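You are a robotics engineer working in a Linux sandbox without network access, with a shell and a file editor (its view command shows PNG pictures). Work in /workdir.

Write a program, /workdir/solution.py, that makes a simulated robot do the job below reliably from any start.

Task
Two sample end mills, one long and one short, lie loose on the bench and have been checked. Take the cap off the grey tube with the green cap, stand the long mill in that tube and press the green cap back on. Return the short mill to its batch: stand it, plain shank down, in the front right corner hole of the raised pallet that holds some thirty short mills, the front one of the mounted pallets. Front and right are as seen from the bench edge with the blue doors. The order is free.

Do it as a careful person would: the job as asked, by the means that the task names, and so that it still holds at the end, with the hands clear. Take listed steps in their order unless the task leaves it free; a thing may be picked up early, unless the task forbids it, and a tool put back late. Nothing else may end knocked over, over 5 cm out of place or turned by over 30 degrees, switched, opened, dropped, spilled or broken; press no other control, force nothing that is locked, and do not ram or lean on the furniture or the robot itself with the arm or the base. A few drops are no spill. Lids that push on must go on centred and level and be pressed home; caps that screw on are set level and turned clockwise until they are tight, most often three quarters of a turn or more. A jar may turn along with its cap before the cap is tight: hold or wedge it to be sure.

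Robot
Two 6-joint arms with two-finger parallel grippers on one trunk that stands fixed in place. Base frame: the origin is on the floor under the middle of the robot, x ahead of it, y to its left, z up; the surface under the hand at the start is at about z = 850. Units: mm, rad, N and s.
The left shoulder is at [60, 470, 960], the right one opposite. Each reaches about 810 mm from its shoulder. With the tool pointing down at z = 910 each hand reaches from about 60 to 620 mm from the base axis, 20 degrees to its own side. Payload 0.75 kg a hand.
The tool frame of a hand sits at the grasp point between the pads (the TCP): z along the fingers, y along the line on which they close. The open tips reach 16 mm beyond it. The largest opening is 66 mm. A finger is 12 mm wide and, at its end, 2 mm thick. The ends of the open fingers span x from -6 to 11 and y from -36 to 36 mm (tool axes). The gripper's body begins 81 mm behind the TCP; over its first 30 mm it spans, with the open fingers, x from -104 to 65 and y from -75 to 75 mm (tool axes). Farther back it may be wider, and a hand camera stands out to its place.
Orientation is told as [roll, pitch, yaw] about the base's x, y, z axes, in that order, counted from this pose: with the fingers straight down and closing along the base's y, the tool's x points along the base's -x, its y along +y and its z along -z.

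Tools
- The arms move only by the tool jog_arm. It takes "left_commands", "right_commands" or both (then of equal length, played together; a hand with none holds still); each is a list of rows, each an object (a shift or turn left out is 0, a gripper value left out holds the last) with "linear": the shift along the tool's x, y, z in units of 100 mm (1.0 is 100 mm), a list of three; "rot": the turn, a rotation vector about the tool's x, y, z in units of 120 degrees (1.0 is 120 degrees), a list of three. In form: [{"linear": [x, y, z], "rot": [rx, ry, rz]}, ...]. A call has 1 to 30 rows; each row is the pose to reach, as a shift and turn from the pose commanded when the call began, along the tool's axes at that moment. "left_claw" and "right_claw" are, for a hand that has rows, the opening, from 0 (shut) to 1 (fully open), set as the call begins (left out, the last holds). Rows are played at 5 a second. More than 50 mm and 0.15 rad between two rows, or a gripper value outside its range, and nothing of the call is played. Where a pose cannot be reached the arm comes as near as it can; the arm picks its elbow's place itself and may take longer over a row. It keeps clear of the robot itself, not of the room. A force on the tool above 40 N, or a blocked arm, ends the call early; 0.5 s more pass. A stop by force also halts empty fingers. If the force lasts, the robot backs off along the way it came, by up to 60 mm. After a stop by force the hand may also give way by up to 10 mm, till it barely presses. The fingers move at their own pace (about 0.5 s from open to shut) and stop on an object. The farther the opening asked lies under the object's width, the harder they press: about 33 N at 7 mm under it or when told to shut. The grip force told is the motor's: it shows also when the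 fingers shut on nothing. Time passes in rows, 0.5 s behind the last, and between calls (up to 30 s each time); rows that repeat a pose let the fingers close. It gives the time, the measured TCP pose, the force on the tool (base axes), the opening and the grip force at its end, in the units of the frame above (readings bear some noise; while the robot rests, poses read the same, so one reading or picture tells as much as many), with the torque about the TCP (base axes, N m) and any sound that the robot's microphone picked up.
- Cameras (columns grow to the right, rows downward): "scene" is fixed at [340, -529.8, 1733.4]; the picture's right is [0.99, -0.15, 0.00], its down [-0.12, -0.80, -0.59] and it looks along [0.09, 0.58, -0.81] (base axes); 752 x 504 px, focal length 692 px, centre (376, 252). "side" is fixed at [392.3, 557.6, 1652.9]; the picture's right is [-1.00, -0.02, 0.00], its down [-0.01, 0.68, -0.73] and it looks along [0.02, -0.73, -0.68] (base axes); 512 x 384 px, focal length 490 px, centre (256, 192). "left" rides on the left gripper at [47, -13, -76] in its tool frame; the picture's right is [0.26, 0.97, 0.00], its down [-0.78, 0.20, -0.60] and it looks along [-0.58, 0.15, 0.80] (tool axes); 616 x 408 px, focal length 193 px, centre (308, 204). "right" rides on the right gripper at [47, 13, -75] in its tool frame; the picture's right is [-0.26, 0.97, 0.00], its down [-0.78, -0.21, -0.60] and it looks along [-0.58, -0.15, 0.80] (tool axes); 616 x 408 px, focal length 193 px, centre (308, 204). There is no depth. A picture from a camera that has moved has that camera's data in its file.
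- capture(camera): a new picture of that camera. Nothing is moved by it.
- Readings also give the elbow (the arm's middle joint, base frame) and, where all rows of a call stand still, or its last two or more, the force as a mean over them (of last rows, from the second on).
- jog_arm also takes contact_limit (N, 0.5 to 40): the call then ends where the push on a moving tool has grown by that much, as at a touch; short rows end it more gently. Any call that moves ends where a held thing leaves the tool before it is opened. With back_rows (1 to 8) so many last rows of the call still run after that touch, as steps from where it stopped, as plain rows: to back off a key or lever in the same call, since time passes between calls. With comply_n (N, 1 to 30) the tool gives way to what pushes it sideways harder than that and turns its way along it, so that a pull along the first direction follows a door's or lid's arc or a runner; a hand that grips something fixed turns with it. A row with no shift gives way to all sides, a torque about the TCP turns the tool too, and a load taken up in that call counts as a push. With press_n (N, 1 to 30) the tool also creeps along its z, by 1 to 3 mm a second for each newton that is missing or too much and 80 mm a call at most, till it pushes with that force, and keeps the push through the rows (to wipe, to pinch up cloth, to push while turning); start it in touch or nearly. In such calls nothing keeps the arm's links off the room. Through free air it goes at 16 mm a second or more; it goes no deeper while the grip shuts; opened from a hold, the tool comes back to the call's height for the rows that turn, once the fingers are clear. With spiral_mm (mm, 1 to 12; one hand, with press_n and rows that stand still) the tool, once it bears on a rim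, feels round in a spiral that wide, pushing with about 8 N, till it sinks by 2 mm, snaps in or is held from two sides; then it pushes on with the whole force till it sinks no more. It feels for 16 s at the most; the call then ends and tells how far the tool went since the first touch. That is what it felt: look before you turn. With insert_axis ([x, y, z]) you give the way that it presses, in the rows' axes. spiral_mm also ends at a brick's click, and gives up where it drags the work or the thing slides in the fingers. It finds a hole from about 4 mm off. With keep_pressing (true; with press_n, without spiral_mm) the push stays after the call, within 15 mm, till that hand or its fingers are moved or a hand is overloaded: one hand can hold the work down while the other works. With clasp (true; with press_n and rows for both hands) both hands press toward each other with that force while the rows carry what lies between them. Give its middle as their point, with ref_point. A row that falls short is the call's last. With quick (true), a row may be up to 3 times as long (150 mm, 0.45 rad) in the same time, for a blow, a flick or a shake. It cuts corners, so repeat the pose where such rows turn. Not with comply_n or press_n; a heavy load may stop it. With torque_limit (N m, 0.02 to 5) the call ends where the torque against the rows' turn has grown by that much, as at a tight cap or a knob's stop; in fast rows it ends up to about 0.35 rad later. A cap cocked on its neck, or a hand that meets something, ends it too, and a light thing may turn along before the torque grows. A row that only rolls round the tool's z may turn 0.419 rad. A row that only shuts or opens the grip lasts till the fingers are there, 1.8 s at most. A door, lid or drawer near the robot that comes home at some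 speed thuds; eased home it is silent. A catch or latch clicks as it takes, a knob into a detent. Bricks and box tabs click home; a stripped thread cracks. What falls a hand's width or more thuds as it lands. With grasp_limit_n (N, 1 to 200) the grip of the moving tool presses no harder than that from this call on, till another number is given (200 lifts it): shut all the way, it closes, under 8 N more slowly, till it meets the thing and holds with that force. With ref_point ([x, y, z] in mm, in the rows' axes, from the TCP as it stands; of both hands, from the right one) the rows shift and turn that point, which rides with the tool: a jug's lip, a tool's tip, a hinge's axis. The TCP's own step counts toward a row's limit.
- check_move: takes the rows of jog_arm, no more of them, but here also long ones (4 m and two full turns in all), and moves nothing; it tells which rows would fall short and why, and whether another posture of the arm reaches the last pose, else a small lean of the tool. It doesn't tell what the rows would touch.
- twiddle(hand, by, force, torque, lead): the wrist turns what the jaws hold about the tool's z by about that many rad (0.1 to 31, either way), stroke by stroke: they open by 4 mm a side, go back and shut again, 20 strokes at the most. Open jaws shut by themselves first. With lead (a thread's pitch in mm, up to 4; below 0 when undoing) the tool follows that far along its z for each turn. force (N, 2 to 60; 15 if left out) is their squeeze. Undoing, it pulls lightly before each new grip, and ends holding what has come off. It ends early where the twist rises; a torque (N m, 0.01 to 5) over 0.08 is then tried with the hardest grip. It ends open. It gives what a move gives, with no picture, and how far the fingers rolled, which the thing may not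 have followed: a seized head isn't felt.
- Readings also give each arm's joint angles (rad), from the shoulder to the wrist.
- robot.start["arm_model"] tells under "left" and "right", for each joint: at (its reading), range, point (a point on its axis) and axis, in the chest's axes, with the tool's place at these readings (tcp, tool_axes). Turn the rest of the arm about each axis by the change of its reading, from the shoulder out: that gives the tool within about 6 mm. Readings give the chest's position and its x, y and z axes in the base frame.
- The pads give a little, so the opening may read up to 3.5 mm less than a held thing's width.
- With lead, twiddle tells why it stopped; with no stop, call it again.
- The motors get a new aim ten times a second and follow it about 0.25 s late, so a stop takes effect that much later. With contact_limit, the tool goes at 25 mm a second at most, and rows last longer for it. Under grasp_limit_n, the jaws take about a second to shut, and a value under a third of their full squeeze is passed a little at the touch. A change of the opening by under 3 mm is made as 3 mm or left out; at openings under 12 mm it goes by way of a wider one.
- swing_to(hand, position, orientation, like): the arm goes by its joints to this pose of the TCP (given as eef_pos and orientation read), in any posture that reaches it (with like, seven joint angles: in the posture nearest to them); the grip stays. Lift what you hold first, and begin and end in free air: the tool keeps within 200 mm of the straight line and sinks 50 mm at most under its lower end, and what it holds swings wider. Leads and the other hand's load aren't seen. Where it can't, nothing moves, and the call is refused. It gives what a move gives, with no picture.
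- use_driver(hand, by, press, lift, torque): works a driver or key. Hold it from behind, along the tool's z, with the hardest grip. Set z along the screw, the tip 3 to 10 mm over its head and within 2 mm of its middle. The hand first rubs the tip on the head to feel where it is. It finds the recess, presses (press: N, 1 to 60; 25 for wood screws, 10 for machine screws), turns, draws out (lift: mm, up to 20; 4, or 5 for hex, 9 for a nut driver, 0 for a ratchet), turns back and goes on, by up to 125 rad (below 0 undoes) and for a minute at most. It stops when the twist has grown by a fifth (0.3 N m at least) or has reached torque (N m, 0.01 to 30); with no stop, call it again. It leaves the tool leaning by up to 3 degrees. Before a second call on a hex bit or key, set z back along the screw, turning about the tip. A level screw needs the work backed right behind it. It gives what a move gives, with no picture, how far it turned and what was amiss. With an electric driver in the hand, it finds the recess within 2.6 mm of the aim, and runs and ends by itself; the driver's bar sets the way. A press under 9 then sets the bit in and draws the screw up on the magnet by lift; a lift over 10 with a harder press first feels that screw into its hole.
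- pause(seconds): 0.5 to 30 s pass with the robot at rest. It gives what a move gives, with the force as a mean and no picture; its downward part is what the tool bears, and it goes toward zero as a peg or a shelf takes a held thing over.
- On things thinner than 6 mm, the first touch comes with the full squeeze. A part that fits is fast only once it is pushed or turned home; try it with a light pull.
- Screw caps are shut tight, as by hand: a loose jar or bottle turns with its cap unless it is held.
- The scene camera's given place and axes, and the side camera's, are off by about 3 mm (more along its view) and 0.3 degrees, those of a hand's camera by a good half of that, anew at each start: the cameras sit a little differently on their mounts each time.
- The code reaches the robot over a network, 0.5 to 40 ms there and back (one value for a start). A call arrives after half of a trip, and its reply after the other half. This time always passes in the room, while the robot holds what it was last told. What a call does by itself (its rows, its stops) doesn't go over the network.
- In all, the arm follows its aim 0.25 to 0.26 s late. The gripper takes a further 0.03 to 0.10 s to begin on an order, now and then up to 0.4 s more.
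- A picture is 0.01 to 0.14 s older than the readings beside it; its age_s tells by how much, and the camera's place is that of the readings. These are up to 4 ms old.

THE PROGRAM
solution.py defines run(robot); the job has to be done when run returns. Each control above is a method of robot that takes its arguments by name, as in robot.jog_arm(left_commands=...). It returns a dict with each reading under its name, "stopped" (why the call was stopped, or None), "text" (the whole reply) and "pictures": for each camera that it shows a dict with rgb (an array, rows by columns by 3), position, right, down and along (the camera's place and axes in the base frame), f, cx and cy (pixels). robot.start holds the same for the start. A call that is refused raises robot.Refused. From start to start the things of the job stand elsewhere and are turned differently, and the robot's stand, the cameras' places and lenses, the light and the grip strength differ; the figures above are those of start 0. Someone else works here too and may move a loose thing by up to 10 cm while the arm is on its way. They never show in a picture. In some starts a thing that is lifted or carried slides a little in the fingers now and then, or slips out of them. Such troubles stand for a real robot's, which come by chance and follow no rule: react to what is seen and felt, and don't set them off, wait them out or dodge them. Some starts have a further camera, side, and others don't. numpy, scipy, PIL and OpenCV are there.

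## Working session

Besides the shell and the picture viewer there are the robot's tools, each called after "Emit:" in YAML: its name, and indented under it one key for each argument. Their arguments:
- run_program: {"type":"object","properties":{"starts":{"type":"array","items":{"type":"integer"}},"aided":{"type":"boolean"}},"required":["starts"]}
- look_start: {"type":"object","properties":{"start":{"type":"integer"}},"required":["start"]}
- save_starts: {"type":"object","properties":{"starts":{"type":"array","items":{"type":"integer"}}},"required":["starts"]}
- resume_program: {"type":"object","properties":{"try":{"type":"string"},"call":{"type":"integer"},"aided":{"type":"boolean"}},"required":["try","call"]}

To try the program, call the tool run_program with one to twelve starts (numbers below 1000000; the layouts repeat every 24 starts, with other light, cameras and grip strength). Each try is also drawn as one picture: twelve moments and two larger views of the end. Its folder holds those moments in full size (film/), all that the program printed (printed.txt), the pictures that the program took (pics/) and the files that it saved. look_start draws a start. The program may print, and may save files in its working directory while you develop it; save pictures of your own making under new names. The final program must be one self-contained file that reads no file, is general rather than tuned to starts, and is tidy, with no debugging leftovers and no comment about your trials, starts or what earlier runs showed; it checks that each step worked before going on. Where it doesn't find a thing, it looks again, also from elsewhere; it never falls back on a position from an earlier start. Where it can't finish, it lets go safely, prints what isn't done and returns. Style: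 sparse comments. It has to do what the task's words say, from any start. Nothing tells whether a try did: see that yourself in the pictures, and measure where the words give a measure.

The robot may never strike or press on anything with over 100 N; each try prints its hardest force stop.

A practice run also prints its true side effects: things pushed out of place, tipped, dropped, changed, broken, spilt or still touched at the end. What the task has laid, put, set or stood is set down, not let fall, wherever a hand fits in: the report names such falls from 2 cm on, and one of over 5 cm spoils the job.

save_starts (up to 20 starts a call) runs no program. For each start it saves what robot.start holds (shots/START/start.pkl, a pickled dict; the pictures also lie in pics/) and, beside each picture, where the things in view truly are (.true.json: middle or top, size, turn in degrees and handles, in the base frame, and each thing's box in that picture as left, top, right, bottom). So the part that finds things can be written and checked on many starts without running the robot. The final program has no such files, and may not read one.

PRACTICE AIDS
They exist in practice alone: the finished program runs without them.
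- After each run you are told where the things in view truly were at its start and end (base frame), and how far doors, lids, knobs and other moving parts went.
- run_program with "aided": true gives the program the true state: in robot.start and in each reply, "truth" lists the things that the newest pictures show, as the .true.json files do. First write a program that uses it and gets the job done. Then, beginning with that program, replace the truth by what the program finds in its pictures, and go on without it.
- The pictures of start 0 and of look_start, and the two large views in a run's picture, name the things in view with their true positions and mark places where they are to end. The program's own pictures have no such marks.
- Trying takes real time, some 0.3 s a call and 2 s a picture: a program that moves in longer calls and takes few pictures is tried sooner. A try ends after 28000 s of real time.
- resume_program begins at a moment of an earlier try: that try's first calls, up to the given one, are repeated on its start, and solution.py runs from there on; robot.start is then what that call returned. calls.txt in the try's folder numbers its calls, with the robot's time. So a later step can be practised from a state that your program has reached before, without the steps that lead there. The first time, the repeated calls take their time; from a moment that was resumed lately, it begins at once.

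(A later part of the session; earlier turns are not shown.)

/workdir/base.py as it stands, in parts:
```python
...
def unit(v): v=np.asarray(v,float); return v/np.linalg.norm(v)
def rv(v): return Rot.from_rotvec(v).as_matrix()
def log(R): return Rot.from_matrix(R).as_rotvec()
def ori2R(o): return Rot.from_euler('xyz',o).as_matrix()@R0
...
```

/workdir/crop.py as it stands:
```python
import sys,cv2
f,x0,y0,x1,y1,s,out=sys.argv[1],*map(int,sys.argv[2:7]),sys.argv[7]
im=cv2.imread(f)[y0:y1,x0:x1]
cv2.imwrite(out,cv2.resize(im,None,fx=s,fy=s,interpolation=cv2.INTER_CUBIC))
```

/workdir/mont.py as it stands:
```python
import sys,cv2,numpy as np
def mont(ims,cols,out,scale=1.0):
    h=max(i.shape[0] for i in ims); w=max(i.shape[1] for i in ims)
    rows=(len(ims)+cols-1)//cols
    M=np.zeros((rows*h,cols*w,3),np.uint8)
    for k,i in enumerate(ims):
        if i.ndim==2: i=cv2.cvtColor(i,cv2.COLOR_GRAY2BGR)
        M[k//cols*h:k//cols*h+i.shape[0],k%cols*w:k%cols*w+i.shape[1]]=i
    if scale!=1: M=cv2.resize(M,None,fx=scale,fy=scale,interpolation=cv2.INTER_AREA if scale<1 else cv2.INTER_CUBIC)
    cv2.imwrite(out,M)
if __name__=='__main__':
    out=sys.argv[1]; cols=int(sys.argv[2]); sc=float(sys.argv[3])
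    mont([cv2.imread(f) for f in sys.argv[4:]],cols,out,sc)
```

```bash
cd /workdir; ls runs/003_start0 runs/003_start0/pics | head -40; cut -c1-210 runs/003_start0/printed.txt | head -110
```

```text
runs/003_start0:
calls.txt
film
film.png
log.pkl
pics
printed.txt
solution.py

runs/003_start0/pics:
000_left.json
000_left.png
000_right.json
000_right.png
000_scene.json
000_scene.png
000_side.json
000_side.png
002_right.json
002_right.png
057_right.json
057_right.png
062_right.json
062_right.png
066_right.json
066_right.png
071_right.json
071_right.png
075_right.json
075_right.png
080_right.json
080_right.png
084_right.json
084_right.png
089_right.json
089_right.png
091_right.json
091_right.png
092_scene.json
092_scene.png
<class 'list'> [{'name': 'long tool tube', 'centre': [453.0, 51.0, 917.0], 'size': [28.0, 28.0, 134.0], 'yaw': -138.0, 'tilt': 0, 'foot_top_z': [850.0, 984.0]}, {'name': 'long sample mill', 'centre': [341.0, 10
clock: 1.2
left_eef_pos: [265.6, 116.9, 1161.9]
left_orientation: [0.011, 0.009, -0.002]
left_ft_force: [-2.9, 4.1, -5.2]
left_moment: [-0.29, -0.23, 0.02]
left_grip_width: 66.0
left_finger_force: 0.1
left_joint angles: [1.042, 0.283, 0.0, 0.84, 0.003, 2.033, 1.042]
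left_elbow: [131.0, 348.0, 1230.9]
right_eef_pos: [311.2, -176.6, 1155.6]
right_orientation: [-0.023, 0.019, 0.0]
right_ft_force: [13.9, 16.5, 14.8]
right_moment: [-0.23, 0.24, -0.01]
right_grip_width: 66.0
right_finger_force: 0.2
right_joint angles: [0.862, 0.185, 0.0, 1.005, 0.0, 1.983, 0.862]
right_elbow: [133.9, -384.0, 1243.9]
right joints allow a turn about the tool's z of: [2.094, -3.84]
chest position: [0.0, 0.0, 959.8]
chest axes: [[1.0, 0.0, 0.0], [0.0, 1.0, 0.0], [0.0, 0.0, 1.0]]
dict_keys(['stopped', 'text', 'clock', 'left_eef_pos', 'left_orientation', 'left_ft_force', 'left_moment', 'left_grip_width', 'left_finger_force', 'left_joint angles', 'left_elbow', 'right_eef_pos', 'right_orie
taken
dict_keys(['stopped', 'text', 'taken', 'truth', 'pictures']) 1.4575355052947998
pause 2.2 [311.8, -177.1, 1155.2] [-0.023, 0.019, 0.0] F [6.8, 10.9, 6.1] w 66.0 0.0 q [0.86, 0.185, 0.0, 1.007, 0.0, 1.981, 0.86] None
pause 3.2 [311.8, -177.2, 1155.3] [-0.023, 0.019, -0.002] F [8.7, 10.5, 5.5] w 66.0 0.0 q [0.86, 0.183, 0.0, 1.007, 0.0, 1.981, 0.86] None
pause 4.2 [311.8, -177.4, 1155.5] [-0.023, 0.019, -0.002] F [7.8, 9.4, 6.2] w 66.0 0.2 q [0.86, 0.183, 0.0, 1.007, 0.0, 1.981, 0.86] None
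[1, 0, 0] 4.9 [312.2, -178.0, 1155.6] [-0.023, 0.019, -0.002] F [4.7, 7.6, 4.3] w 66.0 0.0 q [0.859, 0.183, 0.0, 1.009, 0.0, 1.981, 0.859] None
[1, 0, 0] 5.6 [312.6, -178.4, 1155.7] [-0.023, 0.019, -0.002] F [3.3, 5.1, 0.6] w 66.0 0.0 q [0.857, 0.183, 0.0, 1.009, 0.0, 1.981, 0.857] None
[1, 0, 0] 6.3 [313.3, -179.0, 1155.8] [-0.021, 0.019, -0.002] F [-5.6, -4.1, -10.3] w 66.0 0.1 q [0.855, 0.183, 0.0, 1.007, 0.0, 1.981, 0.855] None
[1, 0, 0] 7.0 [314.2, -179.8, 1156.4] [-0.021, 0.018, -0.002] F [-6.4, -4.5, -11.2] w 66.0 0.1 q [0.852, 0.182, 0.0, 1.007, 0.0, 1.981, 0.852] None
[1, 0, 0] 7.8 [314.3, -179.8, 1156.6] [-0.019, 0.018, -0.002] F [-5.0, -4.1, -10.9] w 66.0 0.0 q [0.852, 0.182, 0.0, 1.005, 0.0, 1.981, 0.852] None
[1, 0, 0] 8.5 [314.9, -180.2, 1157.6] [-0.017, 0.016, -0.002] F [-5.1, -4.3, -8.2] w 66.0 0.0 q [0.848, 0.182, 0.0, 1.004, 0.0, 1.981, 0.85] None
[1, 0, 0] 9.2 [315.8, -180.3, 1158.5] [-0.014, 0.012, -0.002] F [-8.2, -7.1, -13.4] w 66.0 0.1 q [0.848, 0.182, 0.0, 1.0, 0.0, 1.981, 0.848] None
[1, 0, 0] 9.9 [316.7, -181.2, 1159.8] [-0.012, 0.01, -0.002] F [-6.2, -6.2, -10.2] w 66.0 0.1 q [0.843, 0.182, 0.0, 0.997, 0.0, 1.981, 0.845] None
[-1, 0, 0] 10.6 [316.8, -181.2, 1160.0] [-0.012, 0.01, -0.002] F [-4.6, -4.9, -9.1] w 66.0 0.0 q [0.843, 0.182, 0.0, 0.995, 0.0, 1.983, 0.845] None
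[-1, 0, 0] 11.3 [316.8, -181.2, 1160.1] [-0.012, 0.01, -0.002] F [3.4, 3.6, 1.6] w 66.0 0.1 q [0.843, 0.182, 0.0, 0.995, 0.0, 1.983, 0.845] None
[-1, 0, 0] 12.0 [316.1, -180.8, 1159.7] [-0.012, 0.01, -0.002] F [4.8, 3.1, 4.4] w 66.0 0.1 q [0.846, 0.182, 0.0, 0.995, 0.0, 1.983, 0.846] None
[-1, 0, 0] 12.7 [315.7, -180.5, 1159.7] [-0.012, 0.01, -0.002] F [11.6, 11.1, 11.8] w 66.0 0.1 q [0.846, 0.182, 0.0, 0.995, 0.0, 1.983, 0.848] None
[-1, 0, 0] 13.4 [315.4, -180.3, 1159.9] [-0.014, 0.01, -0.002] F [10.7, 11.7, 11.6] w 66.0 0.0 q [0.848, 0.182, 0.0, 0.995, 0.0, 1.983, 0.848] None
[-1, 0, 0] 14.2 [314.1, -179.6, 1158.7] [-0.016, 0.014, -0.002] F [12.2, 13.0, 12.8] w 66.0 0.2 q [0.852, 0.182, 0.0, 1.0, 0.0, 1.983, 0.852] None
[-1, 0, 0] 14.9 [313.3, -179.1, 1156.4] [-0.021, 0.017, -0.002] F [14.2, 14.0, 14.5] w 66.0 0.1 q [0.853, 0.182, 0.0, 1.007, 0.0, 1.979, 0.855] None
[-1, 0, 0] 15.6 [312.7, -178.6, 1155.4] [-0.023, 0.019, 0.0] F [14.2, 14.2, 13.6] w 66.0 0.1 q [0.857, 0.182, 0.0, 1.011, 0.0, 1.979, 0.857] None
[0, 1, 0] 16.3 [312.5, -178.6, 1155.4] [-0.023, 0.019, 0.0] F [10.3, 10.4, 9.6] w 66.0 0.0 q [0.857, 0.182, 0.0, 1.012, 0.0, 1.977, 0.857] None
[0, 1, 0] 17.0 [312.0, -178.1, 1155.4] [-0.023, 0.019, 0.0] F [5.7, 4.6, 1.2] w 66.0 0.1 q [0.859, 0.18, 0.0, 1.012, 0.0, 1.977, 0.859] None
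[0, 1, 0] 17.7 [310.7, -177.2, 1155.5] [-0.021, 0.017, 0.0] F [-0.8, -2.0, -6.2] w 66.0 0.1 q [0.862, 0.18, 0.0, 1.012, 0.0, 1.977, 0.862] None
[0, 1, 0] 18.4 [311.0, -177.0, 1156.9] [-0.018, 0.016, 0.0] F [-5.8, -7.0, -11.8] w 66.0 0.1 q [0.862, 0.18, 0.0, 1.007, 0.0, 1.977, 0.862] None
[0, 1, 0] 19.2 [310.3, -176.6, 1159.2] [-0.014, 0.012, 0.0] F [-6.2, -9.4, -13.0] w 66.0 0.1 q [0.864, 0.18, 0.0, 1.0, 0.0, 1.981, 0.864] None
[0, 1, 0] 19.9 [310.2, -176.5, 1159.4] [-0.014, 0.012, 0.0] F [-4.3, -7.4, -9.3] w 66.0 0.2 q [0.866, 0.18, 0.0, 1.0, 0.0, 1.981, 0.864] None
[0, 1, 0] 20.6 [309.9, -175.7, 1160.1] [-0.01, 0.009, 0.0] F [-8.9, -10.4, -13.9] w 66.0 0.0 q [0.867, 0.18, 0.0, 0.997, 0.0, 1.981, 0.866] None
[0, 1, 0] 21.3 [309.4, -174.9, 1161.4] [-0.009, 0.007, 0.0] F [-8.3, -12.7, -14.3] w 66.0 0.0 q [0.869, 0.18, 0.0, 0.991, 0.0, 1.983, 0.867] None
[0, 0, -1] 22.0 [309.2, -174.8, 1161.8] [-0.009, 0.007, 0.0] F [-6.1, -8.6, -8.2] w 66.0 0.0 q [0.869, 0.18, 0.0, 0.99, 0.0, 1.983, 0.869] None
[0, 0, -1] 22.7 [309.5, -174.5, 1161.8] [-0.007, 0.005, 0.0] F [5.1, 3.8, 8.3] w 66.0 0.1 q [0.869, 0.18, 0.0, 0.99, 0.0, 1.981, 0.869] None
[0, 0, -1] 23.4 [309.5, -174.5, 1161.7] [-0.007, 0.005, 0.0] F [2.5, 2.9, 6.1] w 66.0 0.2 q [0.869, 0.18, 0.0, 0.99, 0.0, 1.981, 0.869] None
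[0, 0, -1] 24.1 [310.1, -174.1, 1160.6] [-0.007, 0.005, 0.0] F [6.3, 6.5, 9.9] w 66.0 0.1 q [0.869, 0.18, 0.0, 0.993, 0.0, 1.976, 0.869] None
[0, 0, -1] 24.9 [310.5, -173.5, 1158.8] [-0.007, 0.005, 0.0] F [7.6, 7.6, 10.2] w 66.0 0.0 q [0.869, 0.18, 0.0, 1.0, 0.0, 1.97, 0.869] None
[0, 0, -1] 25.6 [310.5, -173.2, 1156.4] [-0.01, 0.009, 0.0] F [7.6, 8.3, 10.7] w 66.0 0.1 q [0.869, 0.18, 0.0, 1.009, 0.0, 1.965, 0.869] None
[0, 0, -1] 26.3 [310.5, -173.2, 1155.9] [-0.01, 0.009, 0.0] F [9.1, 8.6, 11.4] w 66.0 0.0 q [0.869, 0.18, 0.0, 1.011, 0.0, 1.965, 0.869] None
[0, 0, -1] 27.0 [310.5, -173.0, 1154.3] [-0.012, 0.011, 0.0] F [8.8, 9.7, 11.6] w 66.0 0.1 q [0.869, 0.18, 0.0, 1.018, 0.0, 1.96, 0.869] None
[0, 0, 1] 27.7 [310.4, -172.8, 1153.5] [-0.014, 0.011, 0.0] F [-0.2, -1.3, -3.7] w 66.0 0.1 q [0.871, 0.18, 0.0, 1.021, 0.0, 1.958, 0.869] None
[0, 0, 1] 28.4 [310.2, -173.1, 1153.6] [-0.014, 0.012, 0.0] F [-5.8, -8.1, -11.1] w 66.0 0.1 q [0.871, 0.18, 0.0, 1.019, 0.0, 1.96, 0.869] None
[0, 0, 1] 29.1 [309.9, -173.4, 1155.8] [-0.012, 0.01, 0.0] F [-8.4, -11.8, -13.7] w 66.0 0.0 q [0.871, 0.18, 0.0, 1.012, 0.0, 1.965, 0.871] None
[0, 0, 1] 29.8 [309.9, -173.3, 1156.7] [-0.01, 0.009, 0.0] F [-8.3, -10.6, -14.7] w 66.0 0.1 q [0.871, 0.18, 0.0, 1.009, 0.0, 1.967, 0.869] None
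[0, 0, 1] 30.6 [309.6, -173.6, 1157.9] [-0.01, 0.009, 0.0] F [-8.6, -10.5, -14.1] w 66.0 0.0 q [0.871, 0.18, 0.0, 1.005, 0.0, 1.97, 0.871] None
[0, 0, 1] 31.3 [309.4, -173.9, 1159.7] [-0.009, 0.007, 0.0] F [-9.4, -12.5, -14.7] w 66.0 0.0 q [0.871, 0.18, 0.0, 0.998, 0.0, 1.976, 0.871] None
[0, 0, 1] 32.0 [309.0, -174.0, 1160.9] [-0.009, 0.007, 0.0] F [-9.8, -12.1, -14.5] w 66.0 0.1 q [0.871, 0.18, 0.0, 0.993, 0.0, 1.979, 0.871] None
[0, 0, 1] 32.7 [308.7, -174.7, 1162.5] [-0.009, 0.007, 0.0] F [-10.8, -13.1, -14.8] w 66.0 0.1 q [0.871, 0.18, 0.0, 0.988, 0.0, 1.984, 0.871] None
[0, 0, 1] 33.4 [308.3, -174.9, 1164.0] [-0.009, 0.007, 0.0] F [-10.2, -11.8, -15.1] w 66.0 0.0 q [0.871, 0.18, 0.0, 0.983, 0.0, 1.99, 0.871] None
[0, 0, 1] 34.1 [308.3, -174.9, 1164.2] [-0.009, 0.007, 0.0] F [-10.2, -12.2, -13.8] w 66.0 0.1 q [0.871, 0.18, 0.0, 0.983, 0.0, 1.99, 0.871] None
24.571632146835327
goto 35.6 [447.6, -199.3, 1133.8] [0.003, 0.0, -0.007] F [-17.3, -11.7, -14.0] w 66.0 0.1 q [0.609, 0.6, 0.0, 0.41, 0.003, 2.131, 0.616] None
   err [-2.4  0.7  3.8] [ 0.17 -0.   -0.4 ]
goto 36.3 [452.9, -197.4, 1123.3] [-0.004, 0.011, 0.003] F [-6.4, -2.9, -4.2] w 66.0 0.1 q [0.606, 0.618, 0.0, 0.419, 0.003, 2.117, 0.604] None
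   err [ 2.9  2.6 -6.7] [-0.23  0.63  0.17]
goto 37.0 [452.8, -198.4, 1124.9] [-0.004, 0.009, 0.002] F [18.1, 13.3, 12.5] w 66.0 0.1 q [0.604, 0.621, 0.0, 0.405, 0.003, 2.126, 0.602] None
   err [ 2.8  1.6 -5.1] [-0.23  0.52  0.12]
goto 38.9 [520.3, -201.3, 1126.4] [-0.002, -0.583, 0.382] F [18.5, 12.7, 10.8] w 66.0 0.0 q [0.567, 0.243, 0.0, 1.138, -0.11, 1.187, 0.194] None
   err [ 0.3 -1.3 -3.6] [-0.29  0.47  0.02]
goto 39.8 [520.5, -201.8, 1127.2] [0.0, -0.587, 0.382] F [11.9, 6.7, 3.8] w 66.0 0.1 q [0.565, 0.241, 0.0, 1.14, -0.11, 1.185, 0.194] None
   err [ 0.5 -1.8 -2.8] [-0.12  0.29  0.09]
goto 40.5 [519.9, -200.8, 1130.8] [0.0, -0.593, 0.382] F [-2.3, -1.6, -9.2] w 66.0 0.0 q [0.569, 0.239, 0.0, 1.133, -0.112, 1.189, 0.195] None
   err [-0.1 -0.8  0.8] [ 0.01 -0.03  0.09]
goto 41.8 [578.5, -186.7, 1129.1] [0.012, -1.049, 0.347] F [12.4, 8.4, 6.0] w 66.0 0.0 q [0.557, 0.208, 0.0, 1.403, -0.349, 0.517, 0.412] None
   err [-1.5  3.3  9.1] [ 0.48 -0.29 -0.08]
goto 42.5 [580.4, -190.5, 1121.4] [0.007, -1.051, 0.351] F [10.7, 8.4, 4.7] w 66.0 0.1 q [0.548, 0.208, 0.0, 1.429, -0.354, 0.487, 0.414] None
   err [ 0.4 -0.5  1.4] [ 0.38 -0.45 -0.1 ]
goto 43.3 [580.5, -191.0, 1120.0] [-0.004, -1.049, 0.361] F [5.5, 3.2, 1.4] w 66.0 0.0 q [0.548, 0.208, 0.0, 1.435, -0.36, 0.487, 0.414] None
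   err [ 0.5 -1.   0. ] [ 0.05 -0.45 -0.07]
goto 44.3 [616.3, -168.7, 1106.2] [0.004, -1.047, 0.357] F [-17.8, -12.0, -7.1] w 66.0 0.0 q [0.546, 0.361, 0.0, 1.253, -0.332, 0.511, 0.387] None
   err [-3.7 -3.7  6.2] [ 0.22 -0.26  0.1 ]
goto 45.0 [620.7, -166.2, 1099.3] [-0.006, -1.038, 0.363] F [-16.5, -11.5, -4.7] w 66.0 0.1 q [0.548, 0.386, 0.0, 1.236, -0.339, 0.515, 0.391] None
   err [ 0.7 -1.2 -0.7] [-0.23  0.12 -0.05]
goto 45.7 [620.2, -164.3, 1100.9] [0.0, -1.042, 0.358] F [-16.6, -13.1, -7.8] w 66.0 0.0 q [0.552, 0.387, 0.0, 1.229, -0.342, 0.518, 0.398] None
   err [0.2 0.7 0.9] [ 0.01 -0.04 -0.04]
goto 47.0 [605.9, -195.6, 1083.6] [0.003, -1.019, 0.78] F [20.7, 8.2, 1.6] w 66.0 0.0 q [0.347, 0.335, 0.0, 1.354, 0.698, 0.595, -0.846] None
   err [  5.9   4.4 -16.4] [-0.72  0.85 -0.16]
goto 47.8 [600.3, -200.2, 1101.2] [0.012, -1.038, 0.778] F [18.9, 7.9, 2.7] w 66.0 0.0 q [0.337, 0.3, 0.0, 1.356, 0.71, 0.618, -0.848] None
   err [ 0.3 -0.2  1.2] [0.24 0.26 0.17]
goto 48.5 [598.7, -200.8, 1098.7] [0.014, -1.035, 0.78] F [21.4, 5.7, 3.2] w 66.0 0.1 q [0.337, 0.298, 0.0, 1.368, 0.717, 0.616, -0.859] None
   err [-1.3 -0.8 -1.3] [0.16 0.42 0.38]
goto 51.2 [445.9, -202.4, 1145.0] [0.009, -0.04, -0.002] F [-16.7, -13.9, -14.4] w 66.0 0.0 q [0.613, 0.557, 0.0, 0.447, -0.019, 2.101, 0.604] None
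   err [-4.1 -2.4 15. ] [ 0.51 -2.29 -0.1 ]
goto 51.9 [448.0, -198.0, 1131.5] [0.0, 0.0, 0.003] F [4.8, 3.2, 8.0] w 66.0 0.1 q [0.611, 0.597, 0.0, 0.426, 0.0, 2.121, 0.607] None
   err [-2.   2.   1.5] [0.   0.   0.17]
goto 52.6 [451.2, -199.0, 1123.9] [-0.005, 0.011, -0.002] F [8.7, 5.9, 7.6] w 66.0 0.0 q [0.606, 0.599, 0.0, 0.45, 0.002, 2.105, 0.607] None
   err [ 1.2  1.  -6.1] [-0.29  0.63 -0.11]
goto 54.4 [361.8, -170.2, 992.1] [-0.018, 0.014, -0.007] F [14.7, 13.1, 2.9] w 66.0 0.1 q [0.784, 0.255, 0.0, 1.463, -0.002, 1.447, 0.789] None
   err [ 1.8 -0.2 -7.9] [-1.03  0.81 -0.39]
goto 55.1 [360.4, -170.9, 998.8] [0.0, -0.003, -0.005] F [14.3, 13.0, 4.7] w 66.0 0.1 q [0.784, 0.23, 0.0, 1.475, -0.002, 1.436, 0.789] None
   err [ 0.4 -0.9 -1.2] [-0.   -0.17 -0.29]
```

View /workdir/runs/003_start0/film.png

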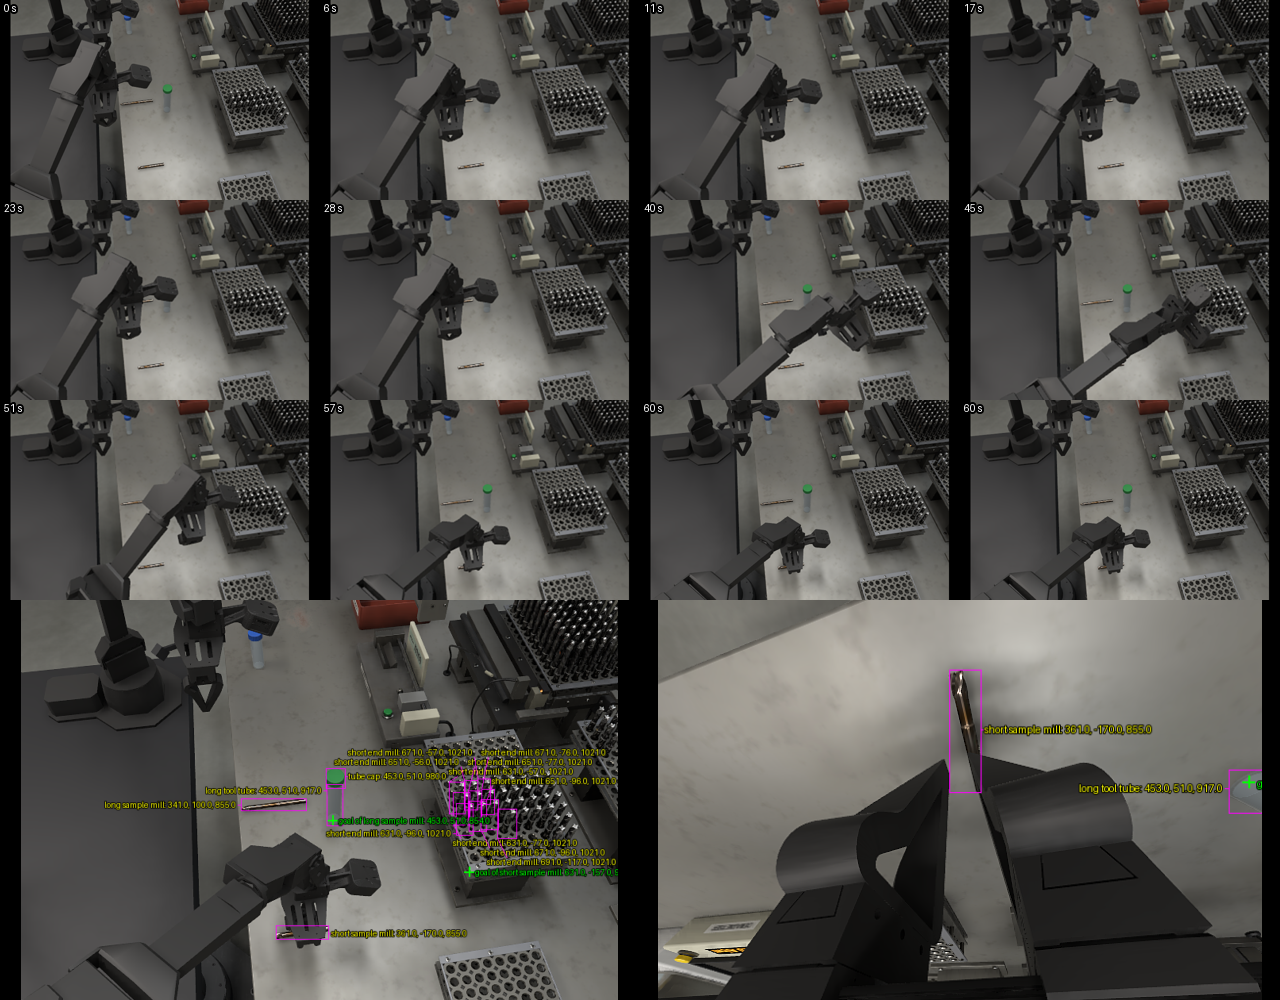

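```bash
cd /workdir; P=runs/003_start0/pics; python3 mont.py v/a.png 3 1 $P/{057,062,066,071,075,080,084,089,091}_right.png; cat runs/003_start0/calls.txt | head -5; ls runs/003_start0/film
```

```text
1 1.2 s jog_arm
2 1.2 s capture
3 2.2 s pause
4 3.2 s pause
5 4.2 s pause
00_0s.png
01_6s.png
02_11s.png
03_17s.png
04_23s.png
05_28s.png
06_40s.png
07_45s.png
08_51s.png
09_57s.png
10_60s.png
11_60s.png
```

View /workdir/v/a.png

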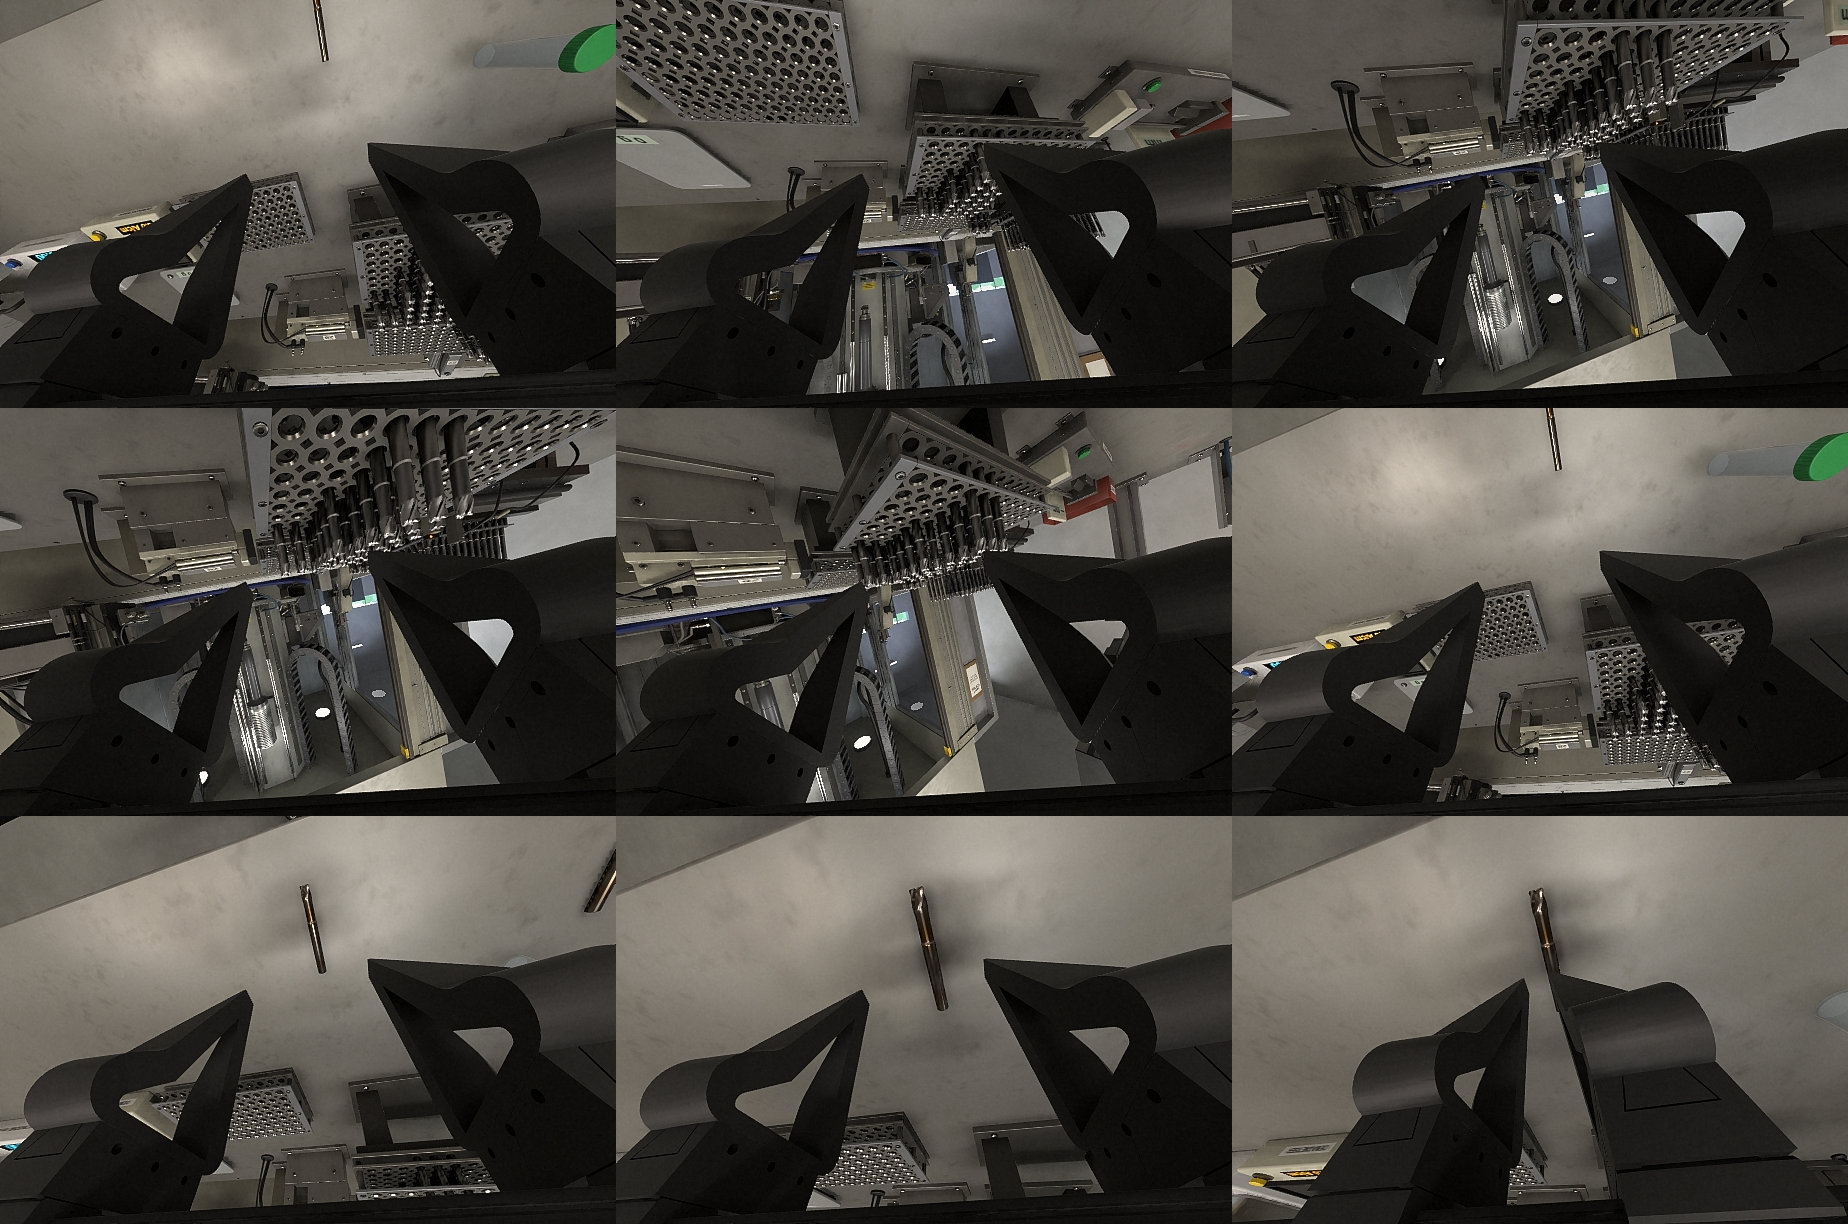

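```bash
cd /workdir; P=runs/003_start0/pics; python3 crop.py $P/071_right.png 220 0 480 150 4 v/a1.png; python3 crop.py $P/075_right.png 200 0 460 150 4 v/a2.png; python3 crop.py $P/089_right.png 250 55 380 205 4 v/a3.png;python3 crop.py $P/062_right.png 270 50 480 200 4 v/a4.png; python3 mont.py v/a.png 2 0.9 v/a1.png v/a2.png v/a3.png v/a4.png
```

```text
(no output)
```

View /workdir/v/a.png

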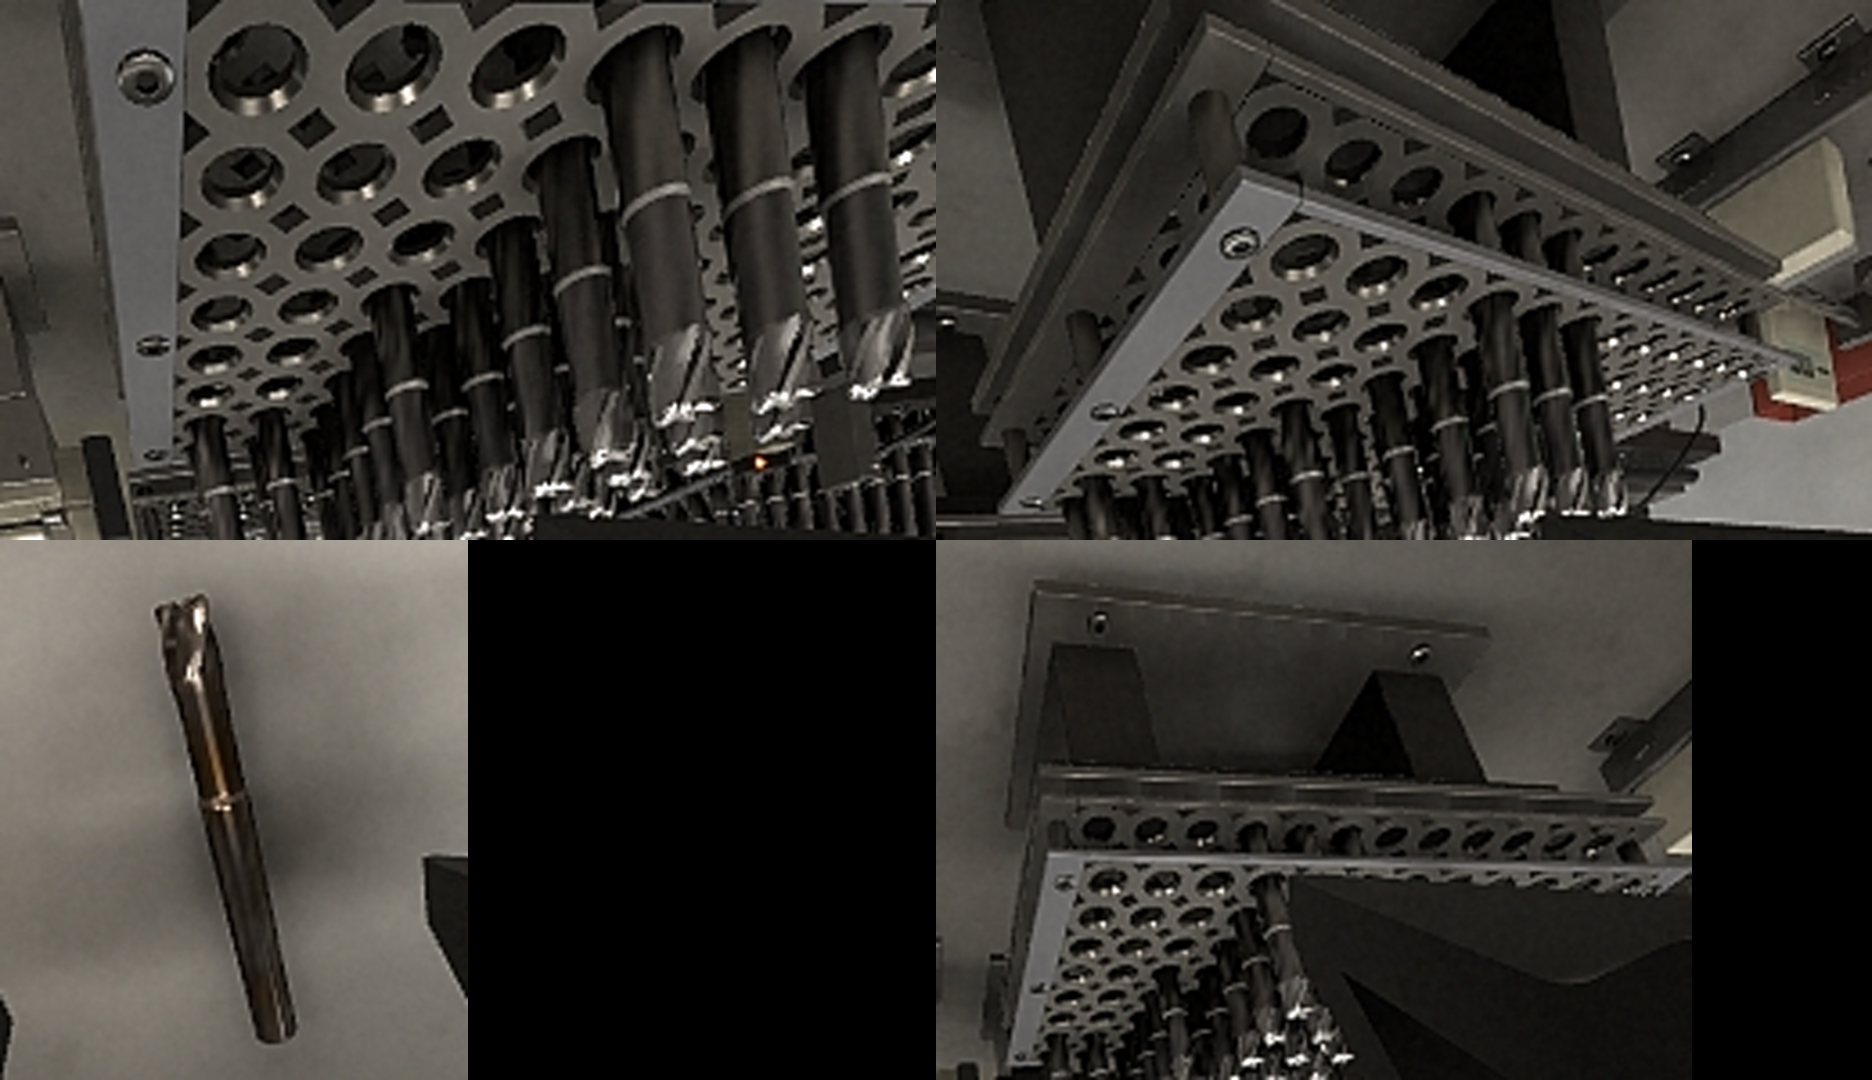

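```bash
cd /workdir; cat > vt.py <<'E'
import numpy as np,cv2,pickle,json
from mont import mont
def camof(p):
    R=np.column_stack([p['right'],p['down'],p['along']]); u,_,vt=np.linalg.svd(R)
    return dict(p=np.array(p['position'],float),R=u@vt,f=p['f'],c=np.array([p['cx'],p['cy']]),rgb=p['rgb'])
def proj(c,P):
    q=(np.asarray(P,float)-c['p'])@c['R']; return q[...,:2]/q[...,2:]*c['f']+c['c']-0.5
def rect(c,x0,x1,y0,y1,z,res):
    xs=np.arange(x0,x1,res); ys=np.arange(y0,y1,res)
    X,Y=np.meshgrid(xs,ys); uv=proj(c,np.dstack([X,Y,np.full_like(X,z)])).astype(np.float32)
    return cv2.remap(c['rgb'],uv[...,0],uv[...,1],cv2.INTER_CUBIC)
def shot(s):
    d=pickle.load(open(f'shots/{s}/start.pkl','rb')); T={}
    for c in d['pictures']:
        for t in json.load(open(f'shots/{s}/pics/000_{c}.true.json'))['things']:
            if t['name']=='tube cap' and t['centre'][2]<960: continue
            T.setdefault(t['name'],t)
    return d,T
E
cat > t1.py <<'E'
from vt import *
out=[]
for z in (995,1000,1005,1010):
    acc=[]
    for s in range(32):
        d,T=shot(s); h=T['front pallet front right hole']['top']
        for cn in ('scene','side'):
            c=camof(d['pictures'][cn])
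            im=rect(c,h[0]-40,h[0]+180,h[1]-40,h[1]+260,z,0.5).astype(float)
            if im.min(2).astype(bool).mean()<0.7: continue
            g=im.mean(2); m=cv2.GaussianBlur(g,(0,0),25); acc.append(np.clip(g/(m+3),0,2))
    a=(np.mean(acc,0)*200-70).clip(0,255).astype(np.uint8); a=cv2.cvtColor(a,cv2.COLOR_GRAY2BGR); cv2.circle(a,(80,80),2,(0,0,255),-1); out.append(a)
mont(out,4,'v/a.png')
E
python3 t1.py
```

```text
(no output)
```

View /workdir/v/a.png

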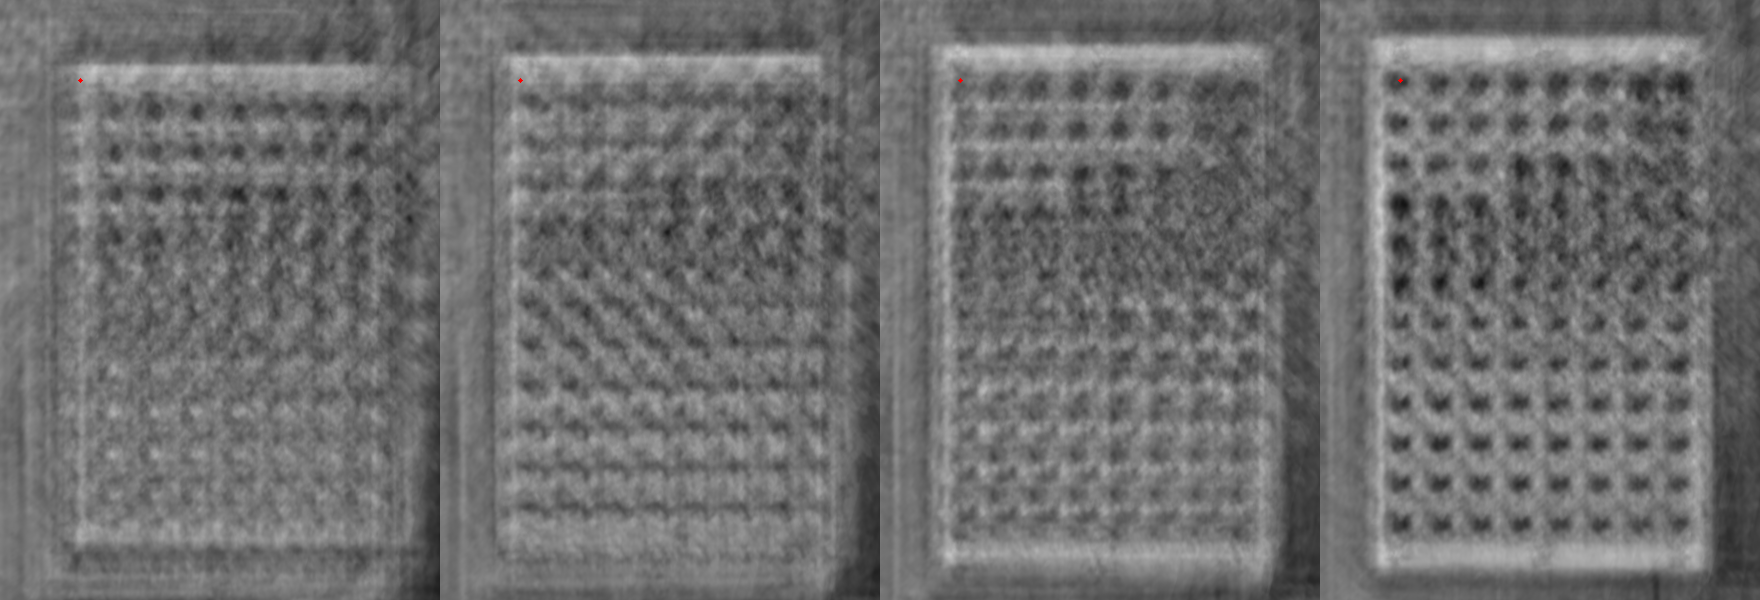

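```bash
cd /workdir; cat > t2.py <<'E'
from vt import *
from scipy.optimize import least_squares
from scipy.spatial.transform import Rotation as Rot
L=pickle.load(open('runs/003_start0/log.pkl','rb'))
caps=[camof(d['pictures']['right']) for n,k,d in L if n=='capture' and 'right' in d['pictures']]
def fit(c,pts,uv):
    P=np.array([[631+20*i,-157+20*j,1011] for i,j in pts],float)
    def res(x):
        cc=dict(c,p=c['p']+x[:3],R=Rot.from_rotvec(x[3:]).as_matrix()@c['R']); return (proj(cc,P)-uv).ravel()
    r=least_squares(res,np.zeros(6)); print(np.round(r.x[:3],1),np.round(np.degrees(r.x[3:]),2),np.sqrt(np.mean(r.fun**2)))
    return dict(c,p=c['p']+r.x[:3],R=Rot.from_rotvec(r.x[3:]).as_matrix()@c['R'])
uv=np.array([(257,67),(393,66),(517,64),(242,177),(355,174),(461,165),(230,254),(329,246),(423,240),(222,313),(308,305),(215,359),(292,351),(210,393),(281,387)])/3.6+[220,0]-0.5
pts=[(0,0),(0,1),(0,2),(1,0),(1,1),(1,2),(2,0),(2,1),(2,2),(3,0),(3,1),(4,0),(4,1),(5,0),(5,1)]
c1=fit(caps[4],pts,uv)
uv=(np.array([(1305,255),(1377,273),(1438,289),(1251,313),(1320,325),(1381,336),(1208,359),(1273,368),(1332,374),(1172,398),(1235,403),(1141,431),(1201,434),(1115,459),(1172,460)])-[936,0])/3.6+[200,0]-0.5
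c2=fit(caps[5],pts,uv)
uv=(np.array([(1108,881),(1161,882),(1214,883),(1096,917),(1147,917),(1196,917),(1086,947),(1134,947),(1180,946),(1077,974),(1121,974),(1069,997),(1111,997),(1062,1019),(1103,1019)])-[936,540])/3.6+[270,50]-0.5
c3=fit(caps[2],pts,uv)
mont([rect(c,600,760,-190,-60,1011,0.25)[...,::-1] for c in (c1,c2,c3)],3,'v/a.png')
for c in caps[7:9]:
    print(proj(c,[[316.5,-170,855],[405.5,-170,855]]))
E
python3 t2.py
```

```text
[ 0.6 -5.2 -2. ] [-1.43  0.94 -0.08] 0.2507654495766836
[ 2.2 -5.5 -2.3] [-0.22  0.89  1.43] 0.10335975472594637
[ 1.  -4.8  2.1] [-1.32  1.31  0.7 ] 0.12078669165858194
[[294.53102411  70.16821255]
 [316.46659005 157.26256688]]
[[287.14279654  75.85264936]
 [319.82439578 195.31891569]]
```

View /workdir/v/a.png

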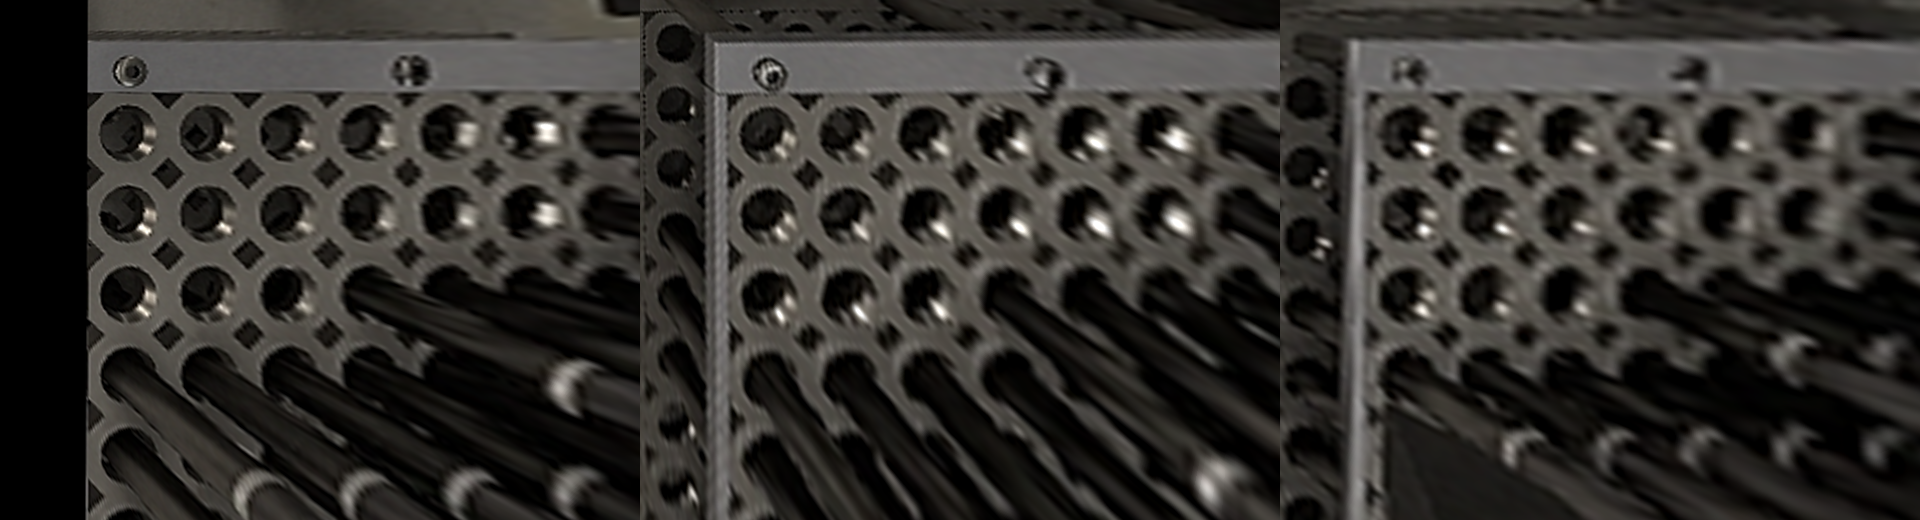

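```bash
cd /workdir
cat > t3.py <<'E'
exec(open('base.py').read())
L=pickle.load(open('runs/003_start0/log.pkl','rb'))
M=L[0][2]['arm_model']['right']
def fk(q):
    R=np.eye(3);t=np.zeros(3)
    for j in range(7):
        a=np.array(M['axis'][j]); p=np.array(M['point'][j])
        if not a.any(): continue
        Rj=rv(unit(a)*(q[j]-M['at'][j])); t=t+R@(p-Rj@p); R=R@Rj
    return R@M['tcp']+t+[0,0,960],R@np.array(M['tool_axes']).T
for n,k,d in L[50::3]:
    if 'right_eef_pos' in d:
        p,R=fk(d['right_joint angles']); print(np.round(p-d['right_eef_pos'],1),np.round(np.degrees(log(R@ori2R(d['right_orientation']).T)),2))
P=np.array(M['point']);print([np.linalg.norm(P[i]-P[j]) for i,j in [(1,3),(3,5),(3,4),(4,5),(5,6)]],np.linalg.norm(P[5]-M['tcp']))
print(fk([0]*7))
for s in range(6):
    for h in ('left','right'):
        M=pickle.load(open(f'shots/{s}/start.pkl','rb'))['arm_model'][h]; p,R=fk([0,0,0,np.pi/2,0,0,0]); print(h,np.round(p,1),np.round(R,3).ravel())
print(L[-2][2]['pictures'].keys(), [ (t['name'],t.get('box')) for t in L[-2][2]['truth']])
E
python3 t3.py
```

```text
[0.  0.  0.2] [0.02 0.02 0.05]
[ 0.3 -0.2  0.1] [-0.06  0.01 -0.05]
[-0.  -0.2  0.4] [ 0.03  0.01 -0.03]
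[-0.2  0.2  0. ] [0.   0.01 0.02]
[ 0.3 -0.5  1. ] [ 0.04 -0.09 -0.06]
[ 0.1 -0.1 -0.4] [-0.07 -0.    0.01]
[ 0.2 -0.3 -0. ] [-0.02  0.09 -0.06]
[ 0.2 -0.3  0.2] [ 0.02 -0.03 -0.15]
[ 0.2 -0.5  0.2] [ 0.01  0.02 -0.07]
[np.float64(305.8753994684764), np.float64(299.9833328703446), np.float64(199.97804879536153), np.float64(100.00529985955741), np.float64(104.70811811889276)] 199.71527232537824
(array([ 119.54150597, -470.03923943, 1759.71593011]), array([[ 1.00001951e+00, -7.82217509e-04, -8.03447404e-04],
       [ 8.16613972e-04,  9.99954021e-01, -7.58444919e-05],
       [ 7.95856026e-04,  7.08044029e-05,  9.99973604e-01]]))
left [ 619.4  470.  1260.1] [ 0.001  0.     1.    -0.001  1.    -0.    -1.    -0.001  0.001]
right [ 619.3 -470.1 1260.1] [ 0.001  0.     1.     0.001  1.    -0.    -1.     0.001  0.001]
left [ 619.3  470.  1260. ] [ 0.001 -0.     1.    -0.001  1.     0.    -1.    -0.001  0.001]
right [ 619.3 -470.  1260.1] [ 0.001  0.     1.     0.001  1.    -0.    -1.     0.001  0.001]
left [ 619.3  470.  1260.1] [ 0.001  0.     1.    -0.001  1.    -0.    -1.    -0.001  0.001]
right [ 619.4 -469.9 1260.2] [ 0.001 -0.     1.     0.001  1.     0.    -1.     0.001  0.001]
left [ 619.2  470.  1260.2] [ 0.001 -0.     1.    -0.001  1.     0.    -1.    -0.001  0.001]
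right [ 619.3 -469.9 1260. ] [ 0.001  0.     1.     0.001  1.    -0.    -1.     0.001  0.001]
left [ 619.2  470.1 1260.1] [ 0.001  0.     1.    -0.001  1.    -0.    -1.    -0.001  0.001]
right [ 619.3 -470.  1260. ] [ 0.001  0.     1.     0.001  1.    -0.    -1.     0.001  0.001]
left [ 619.3  470.1 1260. ] [ 0.001 -0.     1.    -0.001  1.     0.    -1.    -0.001  0.001]
right [ 619.4 -469.9 1260.1] [ 0.001 -0.     1.     0.001  1.     0.    -1.     0.001  0.001]
dict_keys(['right']) [('long tool tube', None), ('long sample mill', None), ('tube', None), ('short sample mill', None), ('front pallet front right hole', None), ('tube cap', None), ('short end mill', None), ('short end mill', None), ('short end mill', None), ('short end mill', None), ('short end mill', None), ('short end mill', None), ('short end mill', None), ('short end mill', None), ('short end mill', None), ('short end mill', None)]
```

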